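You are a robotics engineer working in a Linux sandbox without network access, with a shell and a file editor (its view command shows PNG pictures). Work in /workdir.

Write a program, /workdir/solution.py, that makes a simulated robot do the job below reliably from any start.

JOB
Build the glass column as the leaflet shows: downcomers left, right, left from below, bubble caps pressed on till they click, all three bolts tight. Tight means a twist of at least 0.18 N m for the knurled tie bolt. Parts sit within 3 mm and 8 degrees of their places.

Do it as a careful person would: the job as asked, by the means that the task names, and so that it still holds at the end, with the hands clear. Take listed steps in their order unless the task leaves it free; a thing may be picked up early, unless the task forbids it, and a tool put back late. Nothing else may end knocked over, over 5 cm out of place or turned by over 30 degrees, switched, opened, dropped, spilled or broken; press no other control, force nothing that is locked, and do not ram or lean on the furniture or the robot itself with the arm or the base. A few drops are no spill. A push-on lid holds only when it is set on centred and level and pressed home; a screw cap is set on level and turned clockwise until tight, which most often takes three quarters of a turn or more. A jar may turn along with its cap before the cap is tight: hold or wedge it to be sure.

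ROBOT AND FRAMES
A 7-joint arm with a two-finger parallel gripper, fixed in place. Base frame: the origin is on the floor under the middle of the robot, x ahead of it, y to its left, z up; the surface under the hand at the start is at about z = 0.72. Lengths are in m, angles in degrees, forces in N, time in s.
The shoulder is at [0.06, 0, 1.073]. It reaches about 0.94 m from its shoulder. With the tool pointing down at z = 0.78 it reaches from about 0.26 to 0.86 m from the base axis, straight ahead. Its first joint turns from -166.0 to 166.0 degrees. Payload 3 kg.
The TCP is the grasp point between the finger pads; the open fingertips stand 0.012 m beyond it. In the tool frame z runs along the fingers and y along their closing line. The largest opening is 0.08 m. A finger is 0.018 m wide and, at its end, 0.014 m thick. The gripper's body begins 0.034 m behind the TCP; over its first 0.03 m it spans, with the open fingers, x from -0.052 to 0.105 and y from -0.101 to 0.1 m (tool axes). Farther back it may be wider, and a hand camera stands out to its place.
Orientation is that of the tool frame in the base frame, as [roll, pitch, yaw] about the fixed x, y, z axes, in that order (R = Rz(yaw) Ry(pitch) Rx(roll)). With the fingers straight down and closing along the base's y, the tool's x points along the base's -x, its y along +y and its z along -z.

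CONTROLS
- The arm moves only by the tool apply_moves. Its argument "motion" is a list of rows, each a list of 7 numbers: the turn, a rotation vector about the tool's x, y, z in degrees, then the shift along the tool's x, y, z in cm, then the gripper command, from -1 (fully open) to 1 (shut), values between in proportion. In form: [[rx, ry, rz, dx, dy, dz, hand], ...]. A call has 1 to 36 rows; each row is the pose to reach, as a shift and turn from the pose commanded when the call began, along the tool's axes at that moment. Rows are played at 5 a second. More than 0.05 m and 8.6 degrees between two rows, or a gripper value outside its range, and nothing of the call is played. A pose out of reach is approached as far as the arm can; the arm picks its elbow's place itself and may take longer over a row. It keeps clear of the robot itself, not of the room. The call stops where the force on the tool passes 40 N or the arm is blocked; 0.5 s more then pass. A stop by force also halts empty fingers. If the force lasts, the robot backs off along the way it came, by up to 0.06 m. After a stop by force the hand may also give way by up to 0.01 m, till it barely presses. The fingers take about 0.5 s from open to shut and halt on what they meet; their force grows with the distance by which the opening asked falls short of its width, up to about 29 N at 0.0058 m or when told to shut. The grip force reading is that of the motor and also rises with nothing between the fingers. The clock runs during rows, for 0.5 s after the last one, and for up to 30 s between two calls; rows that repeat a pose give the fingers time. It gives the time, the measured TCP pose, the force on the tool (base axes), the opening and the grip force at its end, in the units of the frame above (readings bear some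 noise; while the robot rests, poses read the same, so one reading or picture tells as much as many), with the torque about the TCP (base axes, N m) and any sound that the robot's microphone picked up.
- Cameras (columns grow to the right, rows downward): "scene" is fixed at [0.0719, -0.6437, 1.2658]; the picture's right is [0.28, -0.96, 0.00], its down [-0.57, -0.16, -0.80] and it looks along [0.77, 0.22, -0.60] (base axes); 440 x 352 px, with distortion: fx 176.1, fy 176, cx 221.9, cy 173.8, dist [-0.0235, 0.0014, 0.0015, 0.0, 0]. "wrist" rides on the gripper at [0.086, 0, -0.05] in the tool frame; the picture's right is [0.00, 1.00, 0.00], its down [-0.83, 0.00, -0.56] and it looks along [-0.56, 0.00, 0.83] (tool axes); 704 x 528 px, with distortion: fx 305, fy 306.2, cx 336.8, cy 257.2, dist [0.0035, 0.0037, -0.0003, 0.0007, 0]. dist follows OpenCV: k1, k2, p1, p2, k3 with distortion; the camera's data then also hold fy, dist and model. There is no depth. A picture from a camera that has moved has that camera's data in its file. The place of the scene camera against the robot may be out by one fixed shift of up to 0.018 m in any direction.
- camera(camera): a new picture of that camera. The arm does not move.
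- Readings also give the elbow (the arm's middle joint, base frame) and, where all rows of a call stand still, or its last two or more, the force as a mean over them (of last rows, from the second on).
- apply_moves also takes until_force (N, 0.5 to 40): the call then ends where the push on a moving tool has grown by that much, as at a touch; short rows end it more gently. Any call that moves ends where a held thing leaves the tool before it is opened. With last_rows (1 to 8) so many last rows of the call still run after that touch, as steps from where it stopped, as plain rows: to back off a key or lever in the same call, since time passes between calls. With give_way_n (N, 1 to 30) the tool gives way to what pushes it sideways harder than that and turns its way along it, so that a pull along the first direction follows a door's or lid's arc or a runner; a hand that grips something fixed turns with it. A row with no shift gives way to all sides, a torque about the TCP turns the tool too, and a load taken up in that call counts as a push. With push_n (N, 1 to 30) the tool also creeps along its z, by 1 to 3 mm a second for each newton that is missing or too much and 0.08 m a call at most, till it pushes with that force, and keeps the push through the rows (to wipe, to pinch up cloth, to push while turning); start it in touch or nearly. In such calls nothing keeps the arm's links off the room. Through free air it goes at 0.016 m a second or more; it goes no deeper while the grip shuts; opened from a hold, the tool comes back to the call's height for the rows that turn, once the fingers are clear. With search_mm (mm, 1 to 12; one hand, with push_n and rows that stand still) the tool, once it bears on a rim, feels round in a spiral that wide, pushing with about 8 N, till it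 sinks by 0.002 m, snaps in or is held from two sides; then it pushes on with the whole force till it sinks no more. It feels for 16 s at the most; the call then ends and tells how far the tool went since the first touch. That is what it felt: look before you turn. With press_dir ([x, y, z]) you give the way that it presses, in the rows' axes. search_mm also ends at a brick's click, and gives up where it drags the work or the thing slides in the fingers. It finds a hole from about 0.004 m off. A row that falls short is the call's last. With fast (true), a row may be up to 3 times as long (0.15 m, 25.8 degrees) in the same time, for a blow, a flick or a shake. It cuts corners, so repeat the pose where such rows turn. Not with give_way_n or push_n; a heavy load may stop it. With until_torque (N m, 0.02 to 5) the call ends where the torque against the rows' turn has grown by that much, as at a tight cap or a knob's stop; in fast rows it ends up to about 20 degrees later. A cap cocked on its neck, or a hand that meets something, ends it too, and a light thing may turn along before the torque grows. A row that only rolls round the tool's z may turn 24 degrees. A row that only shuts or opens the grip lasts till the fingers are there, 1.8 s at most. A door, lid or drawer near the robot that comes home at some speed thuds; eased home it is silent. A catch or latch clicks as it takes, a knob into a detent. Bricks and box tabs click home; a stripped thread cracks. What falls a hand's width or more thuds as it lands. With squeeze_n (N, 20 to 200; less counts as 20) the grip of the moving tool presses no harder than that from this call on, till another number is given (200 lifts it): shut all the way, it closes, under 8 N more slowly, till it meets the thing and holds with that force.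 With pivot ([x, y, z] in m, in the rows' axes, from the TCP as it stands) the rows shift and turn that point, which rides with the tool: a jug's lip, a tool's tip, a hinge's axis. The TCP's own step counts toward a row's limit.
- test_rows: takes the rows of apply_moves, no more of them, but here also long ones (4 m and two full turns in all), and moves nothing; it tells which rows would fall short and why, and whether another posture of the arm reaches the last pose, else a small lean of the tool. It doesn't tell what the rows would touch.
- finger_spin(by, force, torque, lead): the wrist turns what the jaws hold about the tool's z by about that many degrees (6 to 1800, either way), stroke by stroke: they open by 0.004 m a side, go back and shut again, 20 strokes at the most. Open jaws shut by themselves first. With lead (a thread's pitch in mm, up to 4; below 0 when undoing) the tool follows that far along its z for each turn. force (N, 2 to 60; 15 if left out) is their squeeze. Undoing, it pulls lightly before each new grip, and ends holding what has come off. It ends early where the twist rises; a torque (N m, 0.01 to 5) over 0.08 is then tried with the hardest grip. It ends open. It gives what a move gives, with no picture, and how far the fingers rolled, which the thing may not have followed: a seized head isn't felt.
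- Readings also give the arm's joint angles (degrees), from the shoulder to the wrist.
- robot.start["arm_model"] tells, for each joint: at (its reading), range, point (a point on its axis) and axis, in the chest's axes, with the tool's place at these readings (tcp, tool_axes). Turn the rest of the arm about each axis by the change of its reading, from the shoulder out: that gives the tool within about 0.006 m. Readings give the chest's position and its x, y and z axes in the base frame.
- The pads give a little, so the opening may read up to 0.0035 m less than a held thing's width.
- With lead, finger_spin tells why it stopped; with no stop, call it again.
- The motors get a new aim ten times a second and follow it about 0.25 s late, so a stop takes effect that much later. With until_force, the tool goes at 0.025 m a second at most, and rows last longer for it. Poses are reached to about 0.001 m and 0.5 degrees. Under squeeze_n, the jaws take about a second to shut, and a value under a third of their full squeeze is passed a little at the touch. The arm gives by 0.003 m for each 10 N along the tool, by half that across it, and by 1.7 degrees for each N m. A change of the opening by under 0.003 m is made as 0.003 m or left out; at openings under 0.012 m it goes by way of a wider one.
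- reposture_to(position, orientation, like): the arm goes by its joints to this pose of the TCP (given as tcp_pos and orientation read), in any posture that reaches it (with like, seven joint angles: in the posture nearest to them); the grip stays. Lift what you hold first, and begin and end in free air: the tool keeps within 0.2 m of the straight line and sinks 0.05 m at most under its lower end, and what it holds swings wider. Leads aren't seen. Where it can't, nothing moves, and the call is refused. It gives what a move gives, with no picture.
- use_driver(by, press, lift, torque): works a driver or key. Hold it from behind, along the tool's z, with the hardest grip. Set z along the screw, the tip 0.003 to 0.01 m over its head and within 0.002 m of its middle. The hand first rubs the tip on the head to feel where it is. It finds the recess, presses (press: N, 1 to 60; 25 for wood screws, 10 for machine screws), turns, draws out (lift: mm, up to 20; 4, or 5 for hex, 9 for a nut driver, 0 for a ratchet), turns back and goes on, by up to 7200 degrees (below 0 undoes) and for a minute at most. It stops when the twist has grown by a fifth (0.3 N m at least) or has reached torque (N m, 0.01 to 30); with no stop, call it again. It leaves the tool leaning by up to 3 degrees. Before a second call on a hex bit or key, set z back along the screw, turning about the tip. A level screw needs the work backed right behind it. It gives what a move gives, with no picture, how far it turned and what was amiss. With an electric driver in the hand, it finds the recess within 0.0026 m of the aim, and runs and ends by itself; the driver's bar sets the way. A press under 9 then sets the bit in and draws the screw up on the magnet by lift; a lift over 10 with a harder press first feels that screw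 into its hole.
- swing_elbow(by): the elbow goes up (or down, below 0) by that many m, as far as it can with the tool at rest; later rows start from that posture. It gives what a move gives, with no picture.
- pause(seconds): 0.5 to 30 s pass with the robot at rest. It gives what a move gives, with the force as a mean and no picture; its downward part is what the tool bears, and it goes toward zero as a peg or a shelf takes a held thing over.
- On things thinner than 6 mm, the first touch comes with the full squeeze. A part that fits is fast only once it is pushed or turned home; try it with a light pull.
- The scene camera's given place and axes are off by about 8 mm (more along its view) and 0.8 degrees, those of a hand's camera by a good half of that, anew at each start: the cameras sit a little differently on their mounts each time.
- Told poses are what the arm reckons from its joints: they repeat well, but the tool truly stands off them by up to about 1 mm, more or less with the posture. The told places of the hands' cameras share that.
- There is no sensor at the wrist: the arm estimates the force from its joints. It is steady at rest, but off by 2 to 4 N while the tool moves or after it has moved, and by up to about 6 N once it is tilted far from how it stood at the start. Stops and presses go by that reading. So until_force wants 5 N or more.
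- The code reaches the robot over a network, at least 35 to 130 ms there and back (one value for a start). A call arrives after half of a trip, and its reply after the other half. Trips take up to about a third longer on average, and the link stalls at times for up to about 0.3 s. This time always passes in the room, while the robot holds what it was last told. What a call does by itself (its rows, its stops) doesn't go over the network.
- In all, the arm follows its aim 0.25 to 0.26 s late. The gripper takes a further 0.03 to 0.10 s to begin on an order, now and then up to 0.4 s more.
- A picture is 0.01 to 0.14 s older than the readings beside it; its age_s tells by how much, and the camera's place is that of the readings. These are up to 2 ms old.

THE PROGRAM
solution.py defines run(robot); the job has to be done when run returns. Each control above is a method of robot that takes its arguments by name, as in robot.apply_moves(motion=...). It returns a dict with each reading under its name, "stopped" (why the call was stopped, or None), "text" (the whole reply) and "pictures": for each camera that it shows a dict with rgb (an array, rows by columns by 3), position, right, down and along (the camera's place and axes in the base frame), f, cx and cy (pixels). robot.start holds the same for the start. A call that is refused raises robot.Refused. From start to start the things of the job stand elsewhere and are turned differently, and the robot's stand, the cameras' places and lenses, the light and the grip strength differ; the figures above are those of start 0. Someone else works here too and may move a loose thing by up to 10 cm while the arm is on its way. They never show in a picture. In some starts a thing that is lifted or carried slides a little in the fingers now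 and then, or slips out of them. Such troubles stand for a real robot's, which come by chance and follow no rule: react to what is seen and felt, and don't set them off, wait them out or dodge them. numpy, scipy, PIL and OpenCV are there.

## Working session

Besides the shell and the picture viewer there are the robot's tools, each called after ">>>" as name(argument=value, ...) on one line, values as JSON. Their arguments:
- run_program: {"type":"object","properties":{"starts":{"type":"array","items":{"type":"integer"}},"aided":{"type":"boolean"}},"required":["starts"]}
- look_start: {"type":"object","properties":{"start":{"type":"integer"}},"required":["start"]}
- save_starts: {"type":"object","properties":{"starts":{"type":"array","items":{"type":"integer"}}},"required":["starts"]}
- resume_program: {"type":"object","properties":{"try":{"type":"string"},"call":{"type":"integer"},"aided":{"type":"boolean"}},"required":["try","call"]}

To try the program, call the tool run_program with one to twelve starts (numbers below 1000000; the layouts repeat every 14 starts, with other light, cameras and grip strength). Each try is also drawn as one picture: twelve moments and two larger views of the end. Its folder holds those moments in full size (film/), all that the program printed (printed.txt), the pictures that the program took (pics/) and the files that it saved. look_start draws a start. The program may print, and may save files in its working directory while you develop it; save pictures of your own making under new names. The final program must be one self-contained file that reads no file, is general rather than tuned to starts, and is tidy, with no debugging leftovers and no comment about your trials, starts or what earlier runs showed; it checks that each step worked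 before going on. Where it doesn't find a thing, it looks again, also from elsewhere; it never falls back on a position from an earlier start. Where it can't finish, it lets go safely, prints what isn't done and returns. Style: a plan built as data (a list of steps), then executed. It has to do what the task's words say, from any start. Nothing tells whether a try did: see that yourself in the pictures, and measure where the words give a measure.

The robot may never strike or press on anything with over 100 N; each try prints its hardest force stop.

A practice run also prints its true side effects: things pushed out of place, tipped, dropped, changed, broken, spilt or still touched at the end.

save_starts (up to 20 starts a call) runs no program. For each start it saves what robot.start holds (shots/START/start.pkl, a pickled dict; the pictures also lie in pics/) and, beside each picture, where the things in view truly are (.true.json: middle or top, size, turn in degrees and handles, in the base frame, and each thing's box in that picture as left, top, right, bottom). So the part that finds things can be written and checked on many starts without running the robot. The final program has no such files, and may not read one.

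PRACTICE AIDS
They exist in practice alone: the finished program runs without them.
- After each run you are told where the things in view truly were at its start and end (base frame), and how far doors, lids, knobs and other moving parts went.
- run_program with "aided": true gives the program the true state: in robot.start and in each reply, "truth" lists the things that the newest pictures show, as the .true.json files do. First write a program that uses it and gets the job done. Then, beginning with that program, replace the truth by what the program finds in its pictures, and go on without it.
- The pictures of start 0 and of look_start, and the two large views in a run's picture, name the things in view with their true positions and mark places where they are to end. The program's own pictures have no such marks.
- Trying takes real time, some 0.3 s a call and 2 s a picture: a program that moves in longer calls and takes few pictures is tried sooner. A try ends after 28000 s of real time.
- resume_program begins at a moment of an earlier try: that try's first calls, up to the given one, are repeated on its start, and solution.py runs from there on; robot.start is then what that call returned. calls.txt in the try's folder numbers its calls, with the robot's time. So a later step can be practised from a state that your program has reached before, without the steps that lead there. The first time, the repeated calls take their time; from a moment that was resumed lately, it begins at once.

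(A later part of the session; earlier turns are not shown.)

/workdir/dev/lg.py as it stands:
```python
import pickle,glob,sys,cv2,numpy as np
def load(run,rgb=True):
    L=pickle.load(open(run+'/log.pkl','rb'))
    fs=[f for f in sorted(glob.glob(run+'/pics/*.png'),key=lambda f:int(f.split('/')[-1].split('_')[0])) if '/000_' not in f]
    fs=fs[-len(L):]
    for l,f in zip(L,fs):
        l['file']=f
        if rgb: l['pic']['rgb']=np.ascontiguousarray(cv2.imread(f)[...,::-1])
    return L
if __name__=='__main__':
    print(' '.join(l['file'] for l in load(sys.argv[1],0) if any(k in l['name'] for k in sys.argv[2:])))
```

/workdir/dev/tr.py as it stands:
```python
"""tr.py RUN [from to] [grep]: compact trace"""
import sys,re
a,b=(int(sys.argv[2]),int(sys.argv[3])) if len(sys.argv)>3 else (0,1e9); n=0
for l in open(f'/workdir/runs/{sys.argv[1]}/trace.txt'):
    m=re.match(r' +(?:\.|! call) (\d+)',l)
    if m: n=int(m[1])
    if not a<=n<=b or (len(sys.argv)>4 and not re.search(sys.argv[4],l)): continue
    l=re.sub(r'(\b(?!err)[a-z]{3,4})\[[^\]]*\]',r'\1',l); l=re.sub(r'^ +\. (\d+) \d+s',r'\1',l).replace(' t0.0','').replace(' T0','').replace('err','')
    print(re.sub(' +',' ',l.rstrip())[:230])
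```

>>> run_program(starts=[112,113,114,115,116,118,119,120,121,122,124,125], aided=true)

```text
start 112: the program ran to its end; ended at 1306 s after 786 calls; force stops 0; side effects: none; picture: runs/033_start112/film.png
truly, at the start (base frame, m): sight glass middle [0.933, -0.145, 0.749], turned -14.0 degrees; bubble plate middle [0.778, -0.311, 0.75], turned 45.0 degrees; brass downcomer middle [0.444, -0.414, 0.748], turned -86.0 degrees; sight glass middle [0.845, -0.237, 0.749], turned -135.0 degrees; bubble plate middle [0.714, -0.247, 0.75], turned -135.0 degrees; brass downcomer middle [0.389, -0.453, 0.75], turned -135.0 degrees; sight glass middle [0.841, -0.054, 0.749], turned -159.0 degrees; bubble plate middle [0.651, -0.184, 0.75], turned 45.0 degrees; brass downcomer middle [0.35, -0.491, 0.75], turned -135.0 degrees; sight glass middle [0.765, -0.115, 0.749], turned -105.0 degrees; three-lobed head flange middle [0.327, -0.589, 0.757], turned -135.0 degrees; dial thermometer middle [0.348, -0.358, 0.736], turned 160.0 degrees; bubble cap middle [0.51, -0.47, 0.741], turned -129.0 degrees; bubble cap middle [0.431, -0.495, 0.741], turned -135.0 degrees; bubble cap middle [0.413, -0.611, 0.741], turned 65.0 degrees; knurled tie bolt middle [0.545, -0.544, 0.821], turned -135.0 degrees
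truly, at the end (base frame, m): sight glass middle [0.565, -0.34, 0.88], turned -128.0 degrees; bubble plate middle [0.565, -0.34, 0.866], turned 44.0 degrees; sight glass middle [0.566, -0.34, 0.769], turned -150.0 degrees; bubble plate middle [0.566, -0.34, 0.792], turned 45.0 degrees; sight glass middle [0.565, -0.34, 0.843], turned 139.0 degrees; bubble plate middle [0.565, -0.34, 0.829], turned -136.0 degrees; sight glass middle [0.566, -0.34, 0.806], turned -136.0 degrees; three-lobed head flange middle [0.575, -0.349, 0.91], turned -135.0 degrees; dial thermometer middle [0.565, -0.34, 0.927], turned -132.0 degrees; knurled tie bolt middle [0.602, -0.376, 0.828], turned -173.0 degrees; knurled tie bolt middle [0.579, -0.289, 0.828], turned -104.0 degrees; knurled tie bolt middle [0.515, -0.353, 0.828], turned -125.0 degrees; column foot middle [0.569, -0.343, 0.744], turned -135.0 degrees; column kit board middle [0.587, -0.361, 0.748], turned -135.0 degrees; column leaflet middle [0.952, -0.382, 0.853], turned -136.0 degrees
 stopped in row 10: the held thing left the tool | the thermometer does not sit as it should |the column is built

start 113: the program ran to its end; ended at 1347 s after 837 calls; force stops 0; side effects: none; picture: runs/033_start113/film.png
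truly, at the start (base frame, m): sight glass middle [0.769, 0.495, 0.749], turned 77.0 degrees; bubble plate middle [0.77, 0.28, 0.75], turned 90.0 degrees; brass downcomer middle [0.595, -0.04, 0.75], turned -90.0 degrees; sight glass middle [0.765, 0.38, 0.749], turned -90.0 degrees; bubble plate middle [0.68, 0.28, 0.75], turned -90.0 degrees; brass downcomer middle [0.595, -0.095, 0.75], turned -90.0 degrees; sight glass middle [0.654, 0.527, 0.749], turned 134.0 degrees; bubble plate middle [0.59, 0.28, 0.75], turned 90.0 degrees; brass downcomer middle [0.595, -0.15, 0.75], turned -90.0 degrees; sight glass middle [0.64, 0.424, 0.749], turned -154.0 degrees; three-lobed head flange middle [0.648, -0.235, 0.757], turned -90.0 degrees; dial thermometer middle [0.812, 0.043, 0.751], turned -88.0 degrees; bubble cap middle [0.749, -0.011, 0.741], turned -17.0 degrees; bubble cap middle [0.64, -0.094, 0.741], turned -168.0 degrees; bubble cap middle [0.738, -0.177, 0.741], turned -37.0 degrees; knurled tie bolt middle [0.77, -0.05, 0.821], turned -90.0 degrees
truly, at the end (base frame, m): sight glass middle [0.64, 0.111, 0.842], turned 121.0 degrees; bubble plate middle [0.639, 0.111, 0.865], turned 90.0 degrees; sight glass middle [0.639, 0.11, 0.769], turned -105.0 degrees; bubble plate middle [0.639, 0.111, 0.792], turned 89.0 degrees; bubble plate middle [0.64, 0.112, 0.829], turned -90.0 degrees; sight glass middle [0.64, 0.111, 0.806], turned -169.0 degrees; three-lobed head flange middle [0.652, 0.11, 0.909], turned -90.0 degrees; dial thermometer middle [0.64, 0.111, 0.926], turned -87.0 degrees; knurled tie bolt middle [0.692, 0.11, 0.828], turned 148.0 degrees; knurled tie bolt middle [0.614, 0.155, 0.828], turned -151.0 degrees; knurled tie bolt middle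 [0.613, 0.065, 0.828], turned -175.0 degrees; column foot middle [0.645, 0.11, 0.744], turned -90.0 degrees; column kit board middle [0.67, 0.11, 0.748], turned -90.0 degrees
 stopped in row 5: the held thing left the tool | stopped in row 5: the held thing left the tool |the column is built

start 114: the program ran to its end; ended at 1101 s after 726 calls; force stops 0; side effects: none; picture: runs/033_start114/film.png
truly, at the start (base frame, m): sight glass middle [0.904, -0.207, 0.749], turned -37.0 degrees; bubble plate middle [0.742, -0.346, 0.75], turned 45.0 degrees; brass downcomer middle [0.392, -0.449, 0.75], turned -135.0 degrees; sight glass middle [0.825, -0.284, 0.749], turned -114.0 degrees; bubble plate middle [0.679, -0.283, 0.75], turned -135.0 degrees; brass downcomer middle [0.354, -0.488, 0.75], turned -135.0 degrees; sight glass middle [0.785, -0.092, 0.749], turned -75.0 degrees; bubble plate middle [0.615, -0.219, 0.75], turned 45.0 degrees; brass downcomer middle [0.315, -0.527, 0.75], turned -135.0 degrees; sight glass middle [0.739, -0.202, 0.749], turned -135.0 degrees; three-lobed head flange middle [0.292, -0.624, 0.757], turned -135.0 degrees; dial thermometer middle [0.676, -0.158, 0.751], turned -51.0 degrees; bubble cap middle [0.435, -0.491, 0.741], turned -135.0 degrees; bubble cap middle [0.396, -0.53, 0.741], turned -135.0 degrees; bubble cap middle [0.357, -0.569, 0.741], turned -135.0 degrees; knurled tie bolt middle [0.509, -0.58, 0.821], turned -135.0 degrees
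truly, at the end (base frame, m): sight glass middle [0.531, -0.376, 0.806], turned -70.0 degrees; sight glass middle [0.531, -0.375, 0.843], turned -121.0 degrees; three-lobed head flange middle [0.539, -0.384, 0.91], turned -135.0 degrees; dial thermometer middle [0.53, -0.374, 0.927], turned -132.0 degrees; knurled tie bolt middle [0.567, -0.412, 0.828], turned -169.0 degrees; knurled tie bolt middle [0.544, -0.325, 0.828], turned -74.0 degrees; knurled tie bolt middle [0.48, -0.388, 0.828], turned -159.0 degrees; column foot middle [0.534, -0.378, 0.744], turned -135.0 degrees; column kit board middle [0.552, -0.396, 0.748], turned -135.0 degrees
the column is built

start 115: the program ran to its end; ended at 1045 s after 495 calls; force stops 0; side effects: none; picture: runs/033_start115/film.png
truly, at the start (base frame, m): sight glass middle [0.79, 0.495, 0.749], turned 127.0 degrees; bubble plate middle [0.77, 0.28, 0.75], turned 90.0 degrees; brass downcomer middle [0.595, -0.04, 0.75], turned -90.0 degrees; sight glass middle [0.765, 0.38, 0.749], turned -90.0 degrees; bubble plate middle [0.68, 0.28, 0.75], turned -90.0 degrees; brass downcomer middle [0.599, -0.081, 0.75], turned 13.0 degrees; sight glass middle [0.674, 0.518, 0.749], turned 71.0 degrees; bubble plate middle [0.59, 0.28, 0.75], turned 90.0 degrees; brass downcomer middle [0.595, -0.15, 0.75], turned -90.0 degrees; sight glass middle [0.624, 0.407, 0.749], turned 131.0 degrees; three-lobed head flange middle [0.648, -0.235, 0.757], turned -90.0 degrees; dial thermometer middle [0.709, -0.115, 0.751], turned -138.0 degrees; bubble cap middle [0.629, -0.033, 0.741], turned 24.0 degrees; bubble cap middle [0.655, -0.095, 0.741], turned -90.0 degrees; bubble cap middle [0.655, -0.15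, 0.741], turned -90.0 degrees; knurled tie bolt middle [0.77, -0.05, 0.821], turned -90.0 degrees
truly, at the end (base frame, m): sight glass middle [0.79, 0.495, 0.749], turned 127.0 degrees; bubble plate middle [0.641, 0.11, 0.866], turned 90.0 degrees; sight glass middle [0.64, 0.11, 0.769], turned -105.0 degrees; brass downcomer middle [0.614, -0.059, 0.738], turned 159.0 degrees; sight glass middle [0.641, 0.11, 0.843], turned 101.0 degrees; bubble plate middle [0.641, 0.11, 0.829], turned -91.0 degrees; sight glass middle [0.64, 0.109, 0.806], turned 100.0 degrees; three-lobed head flange middle [0.648, -0.235, 0.757], turned -90.0 degrees; dial thermometer middle [0.709, -0.115, 0.751], turned -138.0 degrees; bubble cap middle [0.655, -0.15, 0.741], turned -90.0 degrees; knurled tie bolt middle [0.77, -0.05, 0.821], turned -90.0 degrees; knurled tie bolt middle [0.77, -0.135, 0.821], turned -90.0 degrees; knurled tie bolt middle [0.77, -0.22, 0.821], turned -90.0 degrees; column foot middle [0.645, 0.11, 0.744], turned -90.0 degrees; column kit board middle [0.67, 0.11, 0.748], turned -90.0 degrees; column leaflet middle [0.945, 0.39, 0.853], turned -90.0 degrees
 the plate does not sit as it should | the downcomer does not go into its place | the downcomer does not go into its place | the hand can't get at the downcomer | the hand can't get at the downcomer | the downcomer is no longer where it was | the hand can't get at the downcomer | the hand can't get at the downcomer | the hand can't get at the downcomer |not done: fit downcomer 3, fit cap 3, fi

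start 116: the program ran to its end; ended at 1228 s after 775 calls; force stops 0; side effects: none; picture: runs/033_start116/film.png
truly, at the start (base frame, m): sight glass middle [0.742, 0.518, 0.749], turned -44.0 degrees; bubble plate middle [0.77, 0.28, 0.75], turned 90.0 degrees; brass downcomer middle [0.613, 0.0, 0.748], turned 178.0 degrees; sight glass middle [0.765, 0.38, 0.749], turned -90.0 degrees; bubble plate middle [0.68, 0.28, 0.75], turned -90.0 degrees; brass downcomer middle [0.595, -0.095, 0.75], turned -90.0 degrees; sight glass middle [0.639, 0.478, 0.749], turned 125.0 degrees; bubble plate middle [0.59, 0.28, 0.75], turned 90.0 degrees; brass downcomer middle [0.595, -0.15, 0.75], turned -90.0 degrees; sight glass middle [0.685, 0.384, 0.749], turned 83.0 degrees; three-lobed head flange middle [0.648, -0.235, 0.757], turned -90.0 degrees; dial thermometer middle [0.53, 0.029, 0.751], turned 16.0 degrees; bubble cap middle [0.707, -0.011, 0.741], turned -80.0 degrees; bubble cap middle [0.655, -0.095, 0.741], turned -90.0 degrees; bubble cap middle [0.655, -0.15, 0.741], turned -90.0 degrees; knurled tie bolt middle [0.77, -0.05, 0.821], turned -90.0 degrees
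truly, at the end (base frame, m): sight glass middle [0.64, 0.111, 0.88], turned -9.0 degrees; bubble plate middle [0.64, 0.111, 0.866], turned 89.0 degrees; sight glass middle [0.64, 0.11, 0.806], turned -75.0 degrees; bubble plate middle [0.641, 0.11, 0.792], turned 90.0 degrees; sight glass middle [0.64, 0.111, 0.843], turned 129.0 degrees; bubble plate middle [0.64, 0.111, 0.829], turned -85.0 degrees; sight glass middle [0.64, 0.11, 0.769], turned 53.0 degrees; three-lobed head flange middle [0.653, 0.111, 0.91], turned -90.0 degrees; dial thermometer middle [0.64, 0.11, 0.927], turned -87.0 degrees; knurled tie bolt middle [0.692, 0.11, 0.828], turned -123.0 degrees; knurled tie bolt middle [0.614, 0.155, 0.828], turned -56.0 degrees; knurled tie bolt middle [0.614, 0.065, 0.828], turned -100.0 degrees; column foot middle [0.645, 0.11, 0.744], turned -90.0 degrees; column kit board middle [0.67, 0.11, 0.748], turned -90.0 degrees
 stopped in row 4: the held thing left the tool |the column is built

start 118: the program ran to its end; ended at 1196 s after 744 calls; force stops 0; side effects: none; picture: runs/033_start118/film.png
truly, at the start (base frame, m): sight glass middle [0.806, -0.276, 0.749], turned -135.0 degrees; bubble plate middle [0.672, -0.417, 0.75], turned 45.0 degrees; sight glass middle [0.748, -0.359, 0.749], turned -137.0 degrees; bubble plate middle [0.608, -0.354, 0.75], turned -135.0 degrees; sight glass middle [0.733, -0.172, 0.749], turned 176.0 degrees; bubble plate middle [0.544, -0.29, 0.75], turned 45.0 degrees; sight glass middle [0.642, -0.256, 0.749], turned 108.0 degrees; three-lobed head flange middle [0.221, -0.695, 0.757], turned -135.0 degrees; dial thermometer middle [0.504, -0.609, 0.751], turned 27.0 degrees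; bubble cap middle [0.424, -0.586, 0.741], turned 85.0 degrees; bubble cap middle [0.325, -0.601, 0.741], turned -135.0 degrees; bubble cap middle [0.282, -0.622, 0.741], turned -78.0 degrees; knurled tie bolt middle [0.438, -0.651, 0.821], turned -135.0 degrees; knurled tie bolt middle [0.378, -0.711, 0.821], turned -135.0 degrees; knurled tie bolt middle [0.318, -0.771, 0.821], turned -135.0 degrees
truly, at the end (base frame, m): sight glass middle [0.459, -0.446, 0.806], turned 178.0 degrees; sight glass middle [0.459, -0.446, 0.769], turned 92.0 degrees; three-lobed head flange middle [0.468, -0.455, 0.91], turned -135.0 degrees; dial thermometer middle [0.459, -0.446, 0.927], turned -130.0 degrees; knurled tie bolt middle [0.496, -0.482, 0.828], turned -172.0 degrees; knurled tie bolt middle [0.473, -0.395, 0.828], turned -75.0 degrees; knurled tie bolt middle [0.409, -0.459, 0.828], turned -109.0 degrees; column foot middle [0.463, -0.449, 0.744], turned -135.0 degrees; column kit board middle [0.481, -0.467, 0.748], turned -135.0 degrees; column leaflet middle [0.862, -0.459, 0.853], turned -136.0 degrees
the column is built

start 119: the program ran to its end; ended at 1101 s after 717 calls; force stops 0; side effects: none; picture: runs/033_start119/film.png
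truly, at the start (base frame, m): sight glass middle [0.753, 0.518, 0.749], turned 17.0 degrees; bubble plate middle [0.77, 0.28, 0.75], turned 90.0 degrees; brass downcomer middle [0.595, -0.04, 0.75], turned -90.0 degrees; sight glass middle [0.776, 0.373, 0.749], turned 28.0 degrees; bubble plate middle [0.68, 0.28, 0.75], turned -90.0 degrees; brass downcomer middle [0.595, -0.095, 0.75], turned -90.0 degrees; sight glass middle [0.631, 0.49, 0.749], turned -16.0 degrees; bubble plate middle [0.59, 0.28, 0.75], turned 90.0 degrees; brass downcomer middle [0.595, -0.15, 0.75], turned -90.0 degrees; sight glass middle [0.674, 0.386, 0.749], turned -36.0 degrees; three-lobed head flange middle [0.648, -0.235, 0.757], turned -90.0 degrees; dial thermometer middle [0.802, 0.112, 0.752], turned -3.0 degrees; bubble cap middle [0.626, -0.055, 0.741], turned -92.0 degrees; bubble cap middle [0.655, -0.095, 0.741], turned -90.0 degrees; bubble cap middle [0.655, -0.15, 0.741], turned -90.0 degrees; knurled tie bolt middle [0.77, -0.05, 0.821], turned -90.0 degrees
truly, at the end (base frame, m): sight glass middle [0.64, 0.111, 0.88], turned -103.0 degrees; sight glass middle [0.64, 0.109, 0.806], turned 57.0 degrees; bubble plate middle [0.64, 0.109, 0.792], turned 89.0 degrees; sight glass middle [0.641, 0.11, 0.843], turned -91.0 degrees; bubble plate middle [0.64, 0.11, 0.829], turned -91.0 degrees; sight glass middle [0.64, 0.11, 0.769], turned -52.0 degrees; three-lobed head flange middle [0.653, 0.11, 0.91], turned -90.0 degrees; dial thermometer middle [0.64, 0.11, 0.927], turned -87.0 degrees; knurled tie bolt middle [0.692, 0.11, 0.828], turned -126.0 degrees; knurled tie bolt middle [0.614, 0.155, 0.828], turned -43.0 degrees; knurled tie bolt middle [0.614,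 0.065, 0.828], turned -94.0 degrees; column foot middle [0.645, 0.11, 0.744], turned -90.0 degrees; column kit board middle [0.67, 0.11, 0.748], turned -90.0 degrees
the column is built

start 120: the program ran to its end; ended at 1142 s after 719 calls; force stops 0; side effects: none; picture: runs/033_start120/film.png
truly, at the start (base frame, m): sight glass middle [0.806, -0.276, 0.749], turned -135.0 degrees; bubble plate middle [0.672, -0.417, 0.75], turned 45.0 degrees; brass downcomer middle [0.322, -0.52, 0.75], turned -135.0 degrees; sight glass middle [0.739, -0.343, 0.749], turned -135.0 degrees; bubble plate middle [0.608, -0.354, 0.75], turned -135.0 degrees; sight glass middle [0.73, -0.182, 0.749], turned 35.0 degrees; bubble plate middle [0.544, -0.29, 0.75], turned 45.0 degrees; sight glass middle [0.637, -0.248, 0.749], turned 7.0 degrees; three-lobed head flange middle [0.221, -0.695, 0.757], turned -135.0 degrees; dial thermometer middle [0.573, -0.512, 0.751], turned 47.0 degrees; bubble cap middle [0.372, -0.547, 0.741], turned -47.0 degrees; bubble cap middle [0.325, -0.601, 0.741], turned -135.0 degrees; bubble cap middle [0.279, -0.614, 0.741], turned 69.0 degrees; knurled tie bolt middle [0.438, -0.651, 0.821], turned -135.0 degrees; knurled tie bolt middle [0.378, -0.711, 0.821], turned -135.0 degrees; knurled tie bolt middle [0.318, -0.771, 0.821], turned -135.0 degrees
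truly, at the end (base frame, m): sight glass middle [0.46, -0.446, 0.806], turned -166.0 degrees; bubble plate middle [0.46, -0.446, 0.792], turned 44.0 degrees; sight glass middle [0.46, -0.446, 0.843], turned -40.0 degrees; bubble plate middle [0.46, -0.446, 0.829], turned -135.0 degrees; sight glass middle [0.459, -0.446, 0.769], turned -9.0 degrees; three-lobed head flange middle [0.469, -0.455, 0.91], turned -136.0 degrees; dial thermometer middle [0.46, -0.446, 0.927], turned -133.0 degrees; knurled tie bolt middle [0.496, -0.482, 0.828], turned -156.0 degrees; knurled tie bolt middle [0.473, -0.395, 0.828], turned -78.0 degrees; knurled tie bolt middle [0.409, -0.459, 0.828], turned -109.0 degrees; column foot middle [0.463, -0.449, 0.744], turned -135.0 degrees; column kit board middle [0.481, -0.467, 0.748], turned -135.0 degrees
the column is built

start 121: the program ran to its end; ended at 1252 s after 757 calls; force stops 0; side effects: none; picture: runs/033_start121/film.png
truly, at the start (base frame, m): sight glass middle [0.872, -0.262, 0.746], turned 35.0 degrees; bubble plate middle [0.672, -0.417, 0.75], turned 45.0 degrees; brass downcomer middle [0.364, -0.501, 0.748], turned 169.0 degrees; sight glass middle [0.739, -0.343, 0.749], turned -135.0 degrees; bubble plate middle [0.608, -0.354, 0.75], turned -135.0 degrees; brass downcomer middle [0.283, -0.559, 0.75], turned -135.0 degrees; sight glass middle [0.752, -0.161, 0.749], turned -76.0 degrees; bubble plate middle [0.544, -0.29, 0.75], turned 45.0 degrees; brass downcomer middle [0.244, -0.598, 0.75], turned -135.0 degrees; sight glass middle [0.668, -0.272, 0.749], turned -135.0 degrees; three-lobed head flange middle [0.221, -0.695, 0.757], turned -135.0 degrees; dial thermometer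 middle [0.575, -0.576, 0.751], turned 156.0 degrees; bubble cap middle [0.364, -0.562, 0.741], turned -135.0 degrees; bubble cap middle [0.325, -0.601, 0.741], turned -135.0 degrees; bubble cap middle [0.286, -0.64, 0.741], turned -135.0 degrees; knurled tie bolt middle [0.438, -0.651, 0.821], turned -135.0 degrees
truly, at the end (base frame, m): sight glass middle [0.459, -0.445, 0.806], turned -166.0 degrees; bubble plate middle [0.459, -0.445, 0.792], turned 45.0 degrees; sight glass middle [0.459, -0.446, 0.843], turned -77.0 degrees; bubble plate middle [0.459, -0.446, 0.829], turned -136.0 degrees; sight glass middle [0.459, -0.445, 0.769], turned -150.0 degrees; three-lobed head flange middle [0.468, -0.455, 0.91], turned -136.0 degrees; dial thermometer middle [0.459, -0.445, 0.927], turned -131.0 degrees; knurled tie bolt middle [0.495, -0.482, 0.828], turned -156.0 degrees; knurled tie bolt middle [0.473, -0.395, 0.828], turned -89.0 degrees; knurled tie bolt middle [0.409, -0.458, 0.828], turned -127.0 degrees; column foot middle [0.462, -0.449, 0.744], turned -135.0 degrees; column kit board middle [0.481, -0.467, 0.748], turned -135.0 degrees
 the glass is no longer where it was |the column is built

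start 122: the program ran to its end; ended at 1183 s after 743 calls; force stops 0; side effects: none; picture: runs/033_start122/film.png
truly, at the start (base frame, m): sight glass middle [0.789, 0.501, 0.749], turned -177.0 degrees; bubble plate middle [0.77, 0.28, 0.75], turned 90.0 degrees; brass downcomer middle [0.595, -0.04, 0.75], turned -90.0 degrees; sight glass middle [0.765, 0.38, 0.749], turned -90.0 degrees; bubble plate middle [0.68, 0.28, 0.75], turned -90.0 degrees; brass downcomer middle [0.595, -0.095, 0.75], turned -90.0 degrees; sight glass middle [0.619, 0.471, 0.749], turned -109.0 degrees; bubble plate middle [0.59, 0.28, 0.75], turned 90.0 degrees; brass downcomer middle [0.595, -0.15, 0.75], turned -90.0 degrees; sight glass middle [0.647, 0.361, 0.749], turned -105.0 degrees; three-lobed head flange middle [0.648, -0.235, 0.757], turned -90.0 degrees; dial thermometer middle [0.806, 0.164, 0.751], turned -47.0 degrees; bubble cap middle [0.747, -0.007, 0.741], turned -103.0 degrees; bubble cap middle [0.655, -0.095, 0.741], turned -90.0 degrees; bubble cap middle [0.655, -0.15, 0.741], turned -90.0 degrees; knurled tie bolt middle [0.77, -0.05, 0.821], turned -90.0 degrees
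truly, at the end (base frame, m): sight glass middle [0.64, 0.111, 0.88], turned 63.0 degrees; bubble plate middle [0.64, 0.11, 0.866], turned 89.0 degrees; sight glass middle [0.641, 0.11, 0.806], turned -75.0 degrees; bubble plate middle [0.64, 0.11, 0.792], turned 90.0 degrees; sight glass middle [0.641, 0.109, 0.843], turned -139.0 degrees; bubble plate middle [0.64, 0.11, 0.829], turned -89.0 degrees; sight glass middle [0.64, 0.11, 0.769], turned -120.0 degrees; three-lobed head flange middle [0.653, 0.11, 0.91], turned -90.0 degrees; dial thermometer middle [0.641, 0.11, 0.927], turned -87.0 degrees; knurled tie bolt middle [0.692, 0.11, 0.828], turned -120.0 degrees; knurled tie bolt middle [0.614, 0.155, 0.828], turned -51.0 degrees; knurled tie bolt middle [0.614, 0.065, 0.828], turned -96.0 degrees; column foot middle [0.645, 0.11, 0.744], turned -90.0 degrees; column kit board middle [0.67, 0.11, 0.748], turned -90.0 degrees
the column is built

start 124: the program ran to its end; ended at 1224 s after 793 calls; force stops 0; side effects: none; picture: runs/033_start124/film.png
truly, at the start (base frame, m): sight glass middle [0.765, 0.475, 0.749], turned -90.0 degrees; bubble plate middle [0.77, 0.28, 0.75], turned 90.0 degrees; brass downcomer middle [0.595, -0.04, 0.75], turned -90.0 degrees; sight glass middle [0.765, 0.38, 0.749], turned -90.0 degrees; bubble plate middle [0.68, 0.28, 0.75], turned -90.0 degrees; brass downcomer middle [0.595, -0.095, 0.75], turned -90.0 degrees; sight glass middle [0.68, 0.458, 0.749], turned -1.0 degrees; bubble plate middle [0.59, 0.28, 0.75], turned 90.0 degrees; brass downcomer middle [0.595, -0.15, 0.75], turned -90.0 degrees; sight glass middle [0.665, 0.38, 0.749], turned -90.0 degrees; three-lobed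 head flange middle [0.648, -0.235, 0.757], turned -90.0 degrees; dial thermometer middle [0.528, -0.127, 0.751], turned -59.0 degrees; bubble cap middle [0.623, -0.006, 0.741], turned 30.0 degrees; bubble cap middle [0.655, -0.095, 0.741], turned -90.0 degrees; bubble cap middle [0.672, -0.149, 0.741], turned -35.0 degrees; knurled tie bolt middle [0.77, -0.05, 0.821], turned -90.0 degrees
truly, at the end (base frame, m): sight glass middle [0.639, 0.108, 0.88], turned -48.0 degrees; bubble plate middle [0.64, 0.108, 0.866], turned 90.0 degrees; sight glass middle [0.64, 0.108, 0.806], turned -74.0 degrees; bubble plate middle [0.64, 0.109, 0.792], turned 90.0 degrees; sight glass middle [0.64, 0.108, 0.843], turned 29.0 degrees; bubble plate middle [0.64, 0.108, 0.829], turned -90.0 degrees; sight glass middle [0.639, 0.109, 0.769], turned -105.0 degrees; three-lobed head flange middle [0.652, 0.109, 0.91], turned -90.0 degrees; dial thermometer middle [0.639, 0.109, 0.927], turned -88.0 degrees; knurled tie bolt middle [0.691, 0.11, 0.828], turned -111.0 degrees; knurled tie bolt middle [0.613, 0.154, 0.828], turned -50.0 degrees; knurled tie bolt middle [0.613, 0.064, 0.828], turned -81.0 degrees; column foot middle [0.644, 0.109, 0.744], turned -90.0 degrees; column kit board middle [0.67, 0.11, 0.748], turned -90.0 degrees
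 stopped in row 10: the held thing left the tool | stopped in row 4: the held thing left the tool |the column is built

start 125: the program ran to its end; ended at 1215 s after 774 calls; force stops 0; side effects: none; picture: runs/033_start125/film.png
truly, at the start (base frame, m): sight glass middle [0.912, -0.17, 0.749], turned -135.0 degrees; bubble plate middle [0.778, -0.311, 0.75], turned 45.0 degrees; brass downcomer middle [0.428, -0.414, 0.75], turned -135.0 degrees; sight glass middle [0.845, -0.237, 0.749], turned -135.0 degrees; bubble plate middle [0.714, -0.247, 0.75], turned -135.0 degrees; brass downcomer middle [0.389, -0.453, 0.75], turned -135.0 degrees; sight glass middle [0.821, -0.052, 0.749], turned -100.0 degrees; bubble plate middle [0.651, -0.184, 0.75], turned 45.0 degrees; brass downcomer middle [0.35, -0.491, 0.75], turned -135.0 degrees; sight glass middle [0.758, -0.144, 0.749], turned 100.0 degrees; three-lobed head flange middle [0.327, -0.589, 0.757], turned -135.0 degrees; dial thermometer middle [0.6, -0.511, 0.751], turned 44.0 degrees; bubble cap middle [0.471, -0.44, 0.741], turned 33.0 degrees; bubble cap middle [0.431, -0.495, 0.741], turned -135.0 degrees; bubble cap middle [0.392, -0.534, 0.741], turned -135.0 degrees; knurled tie bolt middle [0.545, -0.544, 0.821], turned -135.0 degrees
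truly, at the end (base frame, m): sight glass middle [0.567, -0.339, 0.88], turned 120.0 degrees; bubble plate middle [0.567, -0.338, 0.866], turned 45.0 degrees; sight glass middle [0.567, -0.339, 0.806], turned -105.0 degrees; bubble plate middle [0.567, -0.34, 0.792], turned 45.0 degrees; sight glass middle [0.567, -0.339, 0.843], turned -156.0 degrees; bubble plate middle [0.567, -0.339, 0.829], turned -130.0 degrees; sight glass middle [0.566, -0.34, 0.769], turned 85.0 degrees; three-lobed head flange middle [0.576, -0.348, 0.91], turned -135.0 degrees; dial thermometer middle [0.567, -0.339, 0.927], turned -134.0 degrees; knurled tie bolt middle [0.603, -0.376, 0.828], turned -107.0 degrees; knurled tie bolt middle [0.579, -0.289, 0.828], turned -95.0 degrees; knurled tie bolt middle [0.516, -0.353, 0.828], turned -128.0 degrees; column foot middle [0.569, -0.343, 0.744], turned -135.0 degrees; column kit board middle [0.587, -0.361, 0.748], turned -135.0 degrees
 stopped in row 4: the held thing left the tool |the column is built
```

```bash
cd /workdir/dev; python tr.py 033_start115 0 9999 | grep -v 'pressed\|touched\|lined up' | cut -c1-175 | sed -n '1,200p' | tail -112
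```

```text
135 placed glas s85 [0.4,-0.2,0.6]; [ 0.36 -0.16 0.55] -0.01
fit plate 2
135 way 0.27 h90 l-0 h-90 l-0
139 examined plat s80 [0.2,-0.2,0.5] y91/90;
139 way 0.25 h91 l-0 h-90 l-0
144 in hand plat s86 t0.1 [0.1,0.1,-0.0] y90/90; plat s87 t0.1 [0.1,0.3,-0.5] y90/90;
147 in hand plat s73 t0.2 [-0.2,0.1,0.3] y-90/-96; plat s71 t0.2 [-0.2,-0.1,-0.2] y-90/-96;
149 lowered [ 0.6 -0.07 1.2 ] [-0.4 -1.5 3.6]
155 placed plat s78 [-0.5,-0.2,0.0] y-97/-97; [-0.5 -0.17 0.01] -6.68
 the plate does not sit as it should
fit plate 2
175 swing_elbow -33.7 -33.7 [-0.2 0.2 0.3] [0.1 0. 0. ] 0.0796 0.0796 None
178 swing_elbow -30.1 -7.8 [-0.4 -0.6 0.1] [0. 0.1 0. ] 0.0796 0.0796 None
180 foot foot s74; [-0.08 -0.64 0. ] 0.06
180 survey 13 plat s78 [-0.5,-0.2,0.0] y-97/-97; flan s85 [0.0,0.4,-0.1] y-0/-90; plat s68 [0.3,-0.1,0.4] y91/90; bolt s66 [0.2,-0.3,0.7] y-0/-90; bolt s61 [-1.0,-85.4,0.2] y-
184 review glas s35 [-1.4,-0.5,3.9]; [-1.66 -0.63 3.93]
184 way 0.04 h53 l0 h60 l-0
188 examined plat s73 [-0.1,-0.4,0.0] y-97/-97;
188 way 0.01 h53 l-0 h60 l-0
193 in hand plat s82 t0.1 [0.1,-0.0,0.1] y-98/-97; plat s80 t0.1 [0.1,0.1,-0.1] y-98/-97;
195 in hand plat s82 t0.1 [-0.2,-0.7,0.2] y-90/-90; plat s83 t0.1 [-0.2,-0.6,-0.0] y-90/-90;
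197 lowered [-0.26 0.29 0.12] [1.1 0.1 3.7]
203 placed plat s74 [0.3,0.1,-0.0] y-90/-90; [ 0.26 0.07 -0.02] -0.12
fit downcomer 2
203 way 2.00 h45 l-0 h90 l-0
207 examined down s96 [-0.2,1.4,0.9] T5;
207 way 1.99 h45 l-0 h90 l-0
212 in hand down s72 t0.1 [-0.1,0.4,0.6] T5; down s52 t0.1 [-0.1,0.5,0.1] T5;
214 in hand down s65 [0.1,1.0,0.5] T5; down s46 [0.1,1.1,-0.0] T5;
216 lowered [ 0.77 0.48 15.88] [-1.3 -1.3 0.2]
218 in hand down s56 [0.1,1.0,0.6] T7; down s41 [0.1,1.1,-0.1] T7;
220 lowered [ 0.87 0.68 15.58] [1.2 0.9 1.3]
222 in hand down s33 [0.4,1.7,-0.4] T10; down s27 [0.4,1.8,-1.2] T10;
225 lowered [ 0.48 -0.22 20.58] [0.8 0.3 0.3]
227 in hand down s33 [0.3,2.3,-0.6] T10; down s27 [0.3,2.3,-5.3] T10;
229 lowered [ 0.16 -0.32 15.38] [0.9 1.1 1.4]
 the downcomer does not go into its place
232 in hand down s43 t0.1 [1.6,1.4,0.0] T10; down s42 t0.1 [1.6,1.4,-3.8] T10;
234 lowered [ 0.07 -0.17 16.4 ] [-0.2 2.3 2.5]
236 in hand down s35 t0.1 [1.6,1.4,-0.5] T12; down s35 t0.1 [1.6,1.4,-5.2] T12;
238 lowered [ 0.57 0.63 16.4 ] [ 0.8 -0.2 2.3]
240 in hand down s33 t0.1 [1.7,2.2,-0.4] T13; down s36 t0.1 [1.7,2.2,-6.3] T13;
242 lowered [ 0.49 -0.15 16.8 ] [ 0.4 -1.3 1.1]
244 in hand down s31 t0.1 [2.1,2.4,-0.2] T14; down s34 t0.1 [2.1,2.4,-6.0] T14;
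246 lowered [ 1.25 0.31 16. ] [ 1.2 -1.2 0.6]
 the downcomer does not go into its place
fit downcomer 2
271 foot foot s78; [ 0.32 -0.36 0. ] 0.12
271 survey 12 flan s91 [-0.2,0.3,-0.6] y-0/-90; plat s59 [0.8,-0.5,0.6] y91/90; bolt s70 [0.3,-0.5,0.6] y-0/-90; bolt s68 [-0.4,-85.5,0.2] y-0/-90; bolt s67 [0.7,-0.5,0.3] y-0
275 review plat s78 [0.0,0.1,0.0] y-91/-91; [-0.23 -1.93 0. ]
275 way 1.95 h60 l0 h90 l-0
279 examined down s98 [0.0,-0.0,0.1];
279 way 1.91 h60 l0 h90 l-0
284 in hand down s90 t0.1 [-0.4,-0.0,0.6]; down s72 t0.1 [-0.4,0.1,0.2];
286 in hand down s68 t0.2 [-0.6,0.2,0.4]; down s29 t0.2 [-0.6,0.2,-0.1];
288 lowered [ 0.2 0.02 -0.18] [-2.8 -1.6 3.5]
294 placed down s90 [0.6,0.5,0.0]; [0.7 0.34 0.04] -0.00
fit cap 2
294 way 4.52 h-30 l0 h90 l-0
298 examined cap s73 [-0.1,-0.4,-0.7];
298 way 4.96 h-30 l-0 h90 l-0
303 in hand cap s72 [-0.1,0.3,-0.8]; cap s15 [-0.1,0.3,-2.3];
305 in hand cap s52 [0.2,-0.3,-0.8]; cap s12 [0.2,-0.3,-2.4];
307 lowered [ 0.47 -0.25 0.11] [ 0.1 -1.4 4.3]
fit glass 3
317 way 1.64 h45 l10 h75 l10
321 examined glas s92 [0.2,-0.4,0.2];
321 way 1.55 h45 l10 h75 l10
326 in hand glas s75 t0.2 [0.2,-0.5,0.8]; glas s60 t0.2 [0.2,-0.4,-0.3];
328 in hand glas s73 t0.2 [-0.1,0.1,0.8]; glas s48 t0.2 [-0.2,0.2,0.1];
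331 lowered [ 0.82 -0.14 0.63] [-1. -0.1 2.6]
332 trued [-0.84 1.5 -1.63] [-0.3 1.5 -0.1] [-0.2 -0.1 -0.4]
337 placed glas s77 [-0.3,-0.4,0.6]; [0.7 0.99 0.63] -0.00
fit plate 3
337 way 0.09 h46 l0 h45 l-0
341 examined plat s79 [0.3,-0.3,-0.1] y90/90;
341 way 0.08 h45 l-0 h45 l-0
346 in hand plat s86 t0.1 [-0.3,-0.5,0.6] y90/90; plat s86 t0.1 [-0.2,-0.5,0.3] y90/90;
348 in hand plat s82 t0.2 [0.3,-0.4,-0.4] y90/90; plat s82 t0.2 [0.4,-0.4,-0.6] y90/90;
350 lowered [ 0.19 -0.07 -0.25] [0.6 0.4 0.1]
355 placed plat s77 [-0.3,-0.0,0.2] y89/90; [0.56 0.04 0.16] -0.41
fit downcomer 3
 the hand can't get at the downcomer
fit downcomer 3
377 foot foot s69 [0.2,-0.5,0.5] y-0/-90; [ 0.18 -0.52 0. ] 0.13
377 survey 8 flan s87 [-0.5,0.4,-0.6] y-0/-90; bolt s74 [-0.2,-0.3,0.2] y0/-90; bolt s70 [-0.8,-0.1,0.2] y-0/-90; bolt s65 [0.2,-0.4,0.4] y-0/-90; glas s85 [0.9,-0.4,-0.9]; th
381 review plat s81 [-0.2,-0.1,-0.0] y89/90; [ 0.04 -0.07 -0.02]
 the hand can't get at the downcomer
fit downcomer 3
404 foot foot s82; [ 0.03 -0.44 0. ] 0.09
404 survey 8 flan s87 [-0.3,0.3,-0.2] y-0/-90; bolt s80 [-0.8,-85.6,1.2] y-0/-90; bolt s71 [-0.4,-0.4,0.6] y-0/-90; bolt s69 [0.2,-0.7,0.3] y0/-90; glas s89 [1.1,-0.3,-0.8]; t
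408 review plat s81 [-0.4,0.2,0.1] y89/90; [-0.07 0.24 0.1 ]
408 way 11.14 h-21 l0 h135 l0
412 examined down s51 t90.0 [-10.6,16.0,-11.3] T90;
 the downcomer is no longer where it was
fit downcomer 3
432 swing_elbow -30.3 -17.9 [-0.1 0.5 0.1] [0. 0. 0.] 0.08 0.08 None
436 foot foot s68; [-0.16 -0.16 0. ] 0.23
436 survey 8 flan s92 [-0.2,0.1,0.1] y-0/-90; bolt s67 [0.2,-0.4,1.0] y-0/-90; bolt s65 [-0.4,-0.2,0.6] y-0/-90; bolt s55 [0.1,-0.0,0.5] y-0/-90; glas s94 [0.7,-0.5,-0.3]; the
440 review plat s81 [-0.4,0.1,-0.2] y89/90; [-0.11 0.17 -0.15]
 the hand can't get at the downcomer
fit downcomer 3
463 foot foot s67 [-0.0,-0.6,0.5] y-0/-90; [-0.01 -0.57 0. ] 0.12
463 survey 8 flan s86 [-0.4,0.1,-0.0] y-0/-90; bolt s76 [-0.1,-1.1,-0.4] y-0/-90; bolt s64 [0.3,-0.5,0.6] y-0/-90; bolt s63 [-0.4,-0.2,0.7] y-0/-90; glas s85 [1.4,-0.1,-1.0]; 
467 review plat s81 [-0.4,0.2,0.2] y89/90; [-0.11 0.22 0.16]
 the hand can't get at the downcomer
fit downcomer 3
490 foot foot s79; [ 0.36 -0.28 0. ] 0.14
490 survey 8 flan s96 [-0.4,0.4,-0.1] y-0/-90; bolt s79 [-0.4,-85.6,0.1] y-0/-90; bolt s75 [0.7,-0.4,-0.1] y-0/-90; bolt s73 [-0.0,-0.5,0.8] y-0/-90; glas s83 [0.8,0.1,-0.4]; 
494 review plat s82 [-0.4,0.1,0.1] y89/90; [-0.1 0.14 0.1 ]
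 the hand can't get at the downcomer
not done: fit downcomer 3, fit cap 3, fit glass 4, fit flange, fit bolt 1, fit bolt 2, fit bolt 3, screw bolt 1 in, screw bolt 2 in, screw bolt 3 in, tighten the bolts, fit th
```

```bash
cd /workdir/dev; cat common.py pc.py st.py; python tr.py 033_start115 0 135 | grep -v 'pressed\|touched\|lined up' | cut -c1-150 | grep -i 'down' ; grep -h ' survey ' ../runs/033_start115/trace.txt | grep -o 'down\[[^;]*;' 
```

```text
import glob,pickle,os,sys,json
import numpy as np
for f in sorted(glob.glob('/workdir/src/[a-y]_*.py')): exec(compile(open(f).read(),f,'exec'))
from lg import load
from vis import save
np.set_printoptions(suppress=True,precision=2,linewidth=200)
LENS=np.array([.086,0,-.05])
def mkview(l,m=np.zeros(6)):
    o=l['o']; v=View(l['pic'],LENS if l.get('lens') is None else l['lens'],m,Pose(np.array(o['tcp_pos']),Rotation.from_euler('xyz',o['orientation'],degrees=True).as_matrix()),o['width']); v.tcp,v.tool=v.pose.at,v.pose.axes; v.l=l; return v
def kit_of(s):
    s%=14
    if s in(0,13): return level(yawed(-45)@[.64,.16,0],.732),-45
    if s==2: return level(yawed(-45)@[.64,.11,0],.732),-45
    if s in(6,8,9): return level(yawed(-45)@[.64,.01,0],.732),-45
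    return np.array([.64,.11,.732]),0
def startno(r): return int(r.rstrip('/').split('start')[-1])
def overlay(v,things,size=400,pad=1.25,others=(),label=''):
    uv=[];cu=[]
    for t in things:
        P,T,O,C=outline(t,v,others); uv.append(v.project(t.at+P@t.axes.T)); cu.append(C)
    uv=np.vstack(uv); cu=np.concatenate(cu)
    if len(uv)==0: return np.zeros((size,size,3),np.uint8)
    c=(uv.min(0)+uv.max(0))/2; h=max(22,(uv.max(0)-uv.min(0)).max()/2*pad); s=size/2/h
    M=np.array([[-s,0,size/2+s*c[0]],[0,-s,size/2+s*c[1]]])
    im=cv2.warpAffine(v.picture['rgb'],M,(size,size),flags=cv2.INTER_CUBIC)
    for p,k in zip(uv@M[:,:2].T+M[:,2],cu): cv2.circle(im,(int(p[0]*16),int(p[1]*16)),20,[(0,255,0),(0,80,255),(255,255,0),(255,0,0),(0,255,255)][k],-1,cv2.LINE_AA,4)
    cv2.putText(im,label,(3,14),0,.45,(255,0,255)); return im
def grid(ims,cols):
    ims=ims+[ims[0]*0]*(-len(ims)%cols)
    return np.vstack([np.hstack(ims[i:i+cols]) for i in range(0,len(ims),cols)])
def builder_at(run,title):
    class R: pass
    r=R(); r.start=pickle.load(open('/workdir/shots/0/start.pkl','rb')); b=Builder(r)
    c=[c for c in pickle.load(open(f'/workdir/runs/{run}/cps.pkl','rb')).values() if c['next']==title][0]
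    U=lambda p:Thing(globals()[p[0].upper()],*p[1:])
    b.arm.mount=c['mount']; b.arm.lens=c['lens']; b.board=Board(U(c['board'])); b.built={k:U(t) for k,t in c['built'].items()}; b.loose=[U(t) for t in c['loose']]; vars(b).update(c['extra']); return b
def hl(x,yaw=0): return 'none' if x is None else 'h%.0f l%.0f'%(wrap(bearing(x.axes[:,1])-90-yaw),np.degrees(np.arcsin(-x.axes[2,0])))
def trace(*a): pass
"""pc.py RUN size n[:dz_mm:half_px] ... crops around the TCP of the pictures of those calls"""
from common import *
ims=[]; size=int(sys.argv[1])
for a in sys.argv[2:]:
    if 'start' in a: L=load('../runs/'+a,0); continue
    n,dz,h=(list(map(float,a.split(':')))+[30,120])[:3] if ':' in a else (int(a),30,120)
    l=[l for l in L if l['n']<=n][-1]; l['pic']['rgb']=np.ascontiguousarray(cv2.imread(l['file'])[...,::-1]); v=mkview(l,l['mount'])
    c=v.project(v.tcp-UP*dz*MM) if h<260 else np.array([352,264]); s=size/2/h
    M=np.array([[-s,0,size/2+s*c[0]],[0,-s,size/2+s*c[1]]]); im=cv2.warpAffine(v.picture['rgb'],M,(size,size),flags=cv2.INTER_CUBIC)
    if l['held']:
        t=Thing(globals()[l['held'][0].upper()],*l['held'][1:]).carried_by(v.pose)
        for p in v.project(t.at+outline(t,v)[0][::2]@t.axes.T)@M[:,:2].T+M[:,2]: cv2.circle(im,(int(p[0]*16),int(p[1]*16)),14,(0,255,0),-1,cv2.LINE_AA,4)
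    cv2.putText(im,l['name'][:24],(3,14),0,.45,(255,0,255)); ims.append(im)
save('/tmp/o.png',grid(ims,min(len(ims),1440//size)))
"""st.py PREFIX: statistics of the traces"""
import sys,glob,re,numpy as np
from collections import defaultdict
np.set_printoptions(suppress=True,precision=1,linewidth=200)
S=defaultdict(list)
num=lambda s:list(map(float,re.findall(r'-?\d+\.?\d*(?:e-?\d+)?',s)))
for f in sorted(sum([glob.glob(f'/workdir/runs/{p}*/trace.txt') for p in sys.argv[1].split(',')],[])):
    step=''
    for l in open(f):
        if not l.startswith(' '): step=l.strip(); kind=re.sub(r'fit |the | \d','',step); continue
        m=re.match(r' +\. \d+ \d+s ([a-z ]+?) (.*)',l)
        if not m: continue
        r=m[1]+' '+m[2]; sc=re.findall(r' s(\d+)',r); br=re.findall(r'(?<![a-z])\[([^\]]*)\]',r)
        if r.startswith('under'): S['under '+(step[4:] if kind in('glass','plate') else kind)].append([int(sc[0])])
        if r.startswith('examined'): S['examined '+kind].append([int(sc[0])])
        if r.startswith('in hand'): S['in hand '+kind].append([max(map(int,sc))])
        if r.startswith('placed'): S['placed '+kind].append([int(sc[0])]+num(br[0]))
        if r.startswith('lowered'): S['lowered '+kind].append(num(br[0]))
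        if r.startswith('touched'): S['touched '+str('snap' in r)].append(num(br[0])[2:]+num(br[1])[2:])
        if r.startswith('pressed'): S['pressed '+str('snap' in r)].append(num(br[0])[2:]+num(br[1])[2:])
        if r.startswith('run down'): S['run down'].append([int(sc[0])]+num(br[0]))
        if r.startswith('flange'): S['flange'].append([int(sc[0]),float(re.search(r' t([\d.]+)',r)[1])])
for k in sorted(S):
    if len(sys.argv)<3 or re.search(sys.argv[2],k):
        a=np.array(S[k]); print(k,len(a),'min',a.min(0),'med',np.median(a,0),'max',a.max(0))
fit downcomer 1
80 examined down s88 [0.0,-0.0,0.2];
85 in hand down s90 t0.2 [-0.4,-0.1,0.3] T1; down s90 t0.2 [-0.4,0.0,0.1] T1;
87 in hand down s96 t0.3 [-0.3,0.3,-0.1] T1; down s98 t0.3 [-0.3,0.3,-0.4] T1;
94 placed down s92 [0.5,0.0,-0.2]; [ 0.31 0.03 -0.17] -0.01
down[594.9,-40.6,734.9] s96 t0.0 err[-0.1,-0.5,0.1] T0;
down[600.1,-80.3,733.9] s86 t0.0 err[1.0,0.8,-0.8] T5;
down[594.7,-150.4,734.7] s80 t0.0 err[-0.4,-0.2,-0.1] T0;
down[600.3,-79.6,733.9] s74 t0.0 err[0.2,1.5,1.1] T5;
down[594.7,-150.1,734.2] s65 t0.0 err[-0.3,0.1,-0.6] T0;
down[595.6,-150.0,734.8] s84 t0.0 err[0.5,0.1,-0.0] T0;
down[608.1,-74.1,738.1] s64 t90.0 err[-0.2,-0.0,-0.7] T90;
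down[607.5,-74.3,739.5] s67 t90.0 err[-0.4,-0.5,0.7] T90;
down[586.8,-36.3,735.5] s61 t90.0 err[-12.4,17.2,-3.3] T90;
down[608.7,-74.3,739.1] s64 t90.0 err[0.1,-0.2,0.3] T90;
down[607.6,-73.5,738.5] s71 t90.0 err[-0.2,0.4,-0.3] T90;
down[599.4,-87.3,738.9] s49 t90.0 err[-7.6,-13.9,0.1] T90;
```

```bash
cd /workdir/dev; python pc.py 360 033_start115 205:60:200 207:50:90 212:15:70 214:15:70 222:15:70 232:25:90 244:25:90 412:50:120; python - <<'E'
import pickle,numpy as np
L=pickle.load(open('/workdir/runs/033_start115/log.pkl','rb'))
for l in L:
    if l['n'] in(205,207,212,232,244,412):
        print(l['name'],[(q['centre'],q['tilt'],q['yaw']) for q in l['truth'] if 'downc' in q['name']])
E
```

```text
205 [([0.64, 0.128, 0.789], 0, -89.0), ([0.6, -0.081, 0.748], 5, 13.0)]
207 examined way [([0.6, -0.081, 0.748], 5, 13.0), ([0.595, -0.15, 0.75], 0, -90.0)]
212 in hand [([0.6, -0.08, 0.773], 5, 13.0), ([0.595, -0.15, 0.75], 0, -90.0)]
232 in hand lined up lowered [([0.598, -0.081, 0.779], 10, 11.0), ([0.595, -0.15, 0.75], 0, -90.0)]
244 in hand lined up lowered [([0.597, -0.083, 0.78], 14, 9.0), ([0.595, -0.15, 0.75], 0, -90.0)]
412 examined [([0.614, -0.059, 0.738], 90, 159.0)]
```

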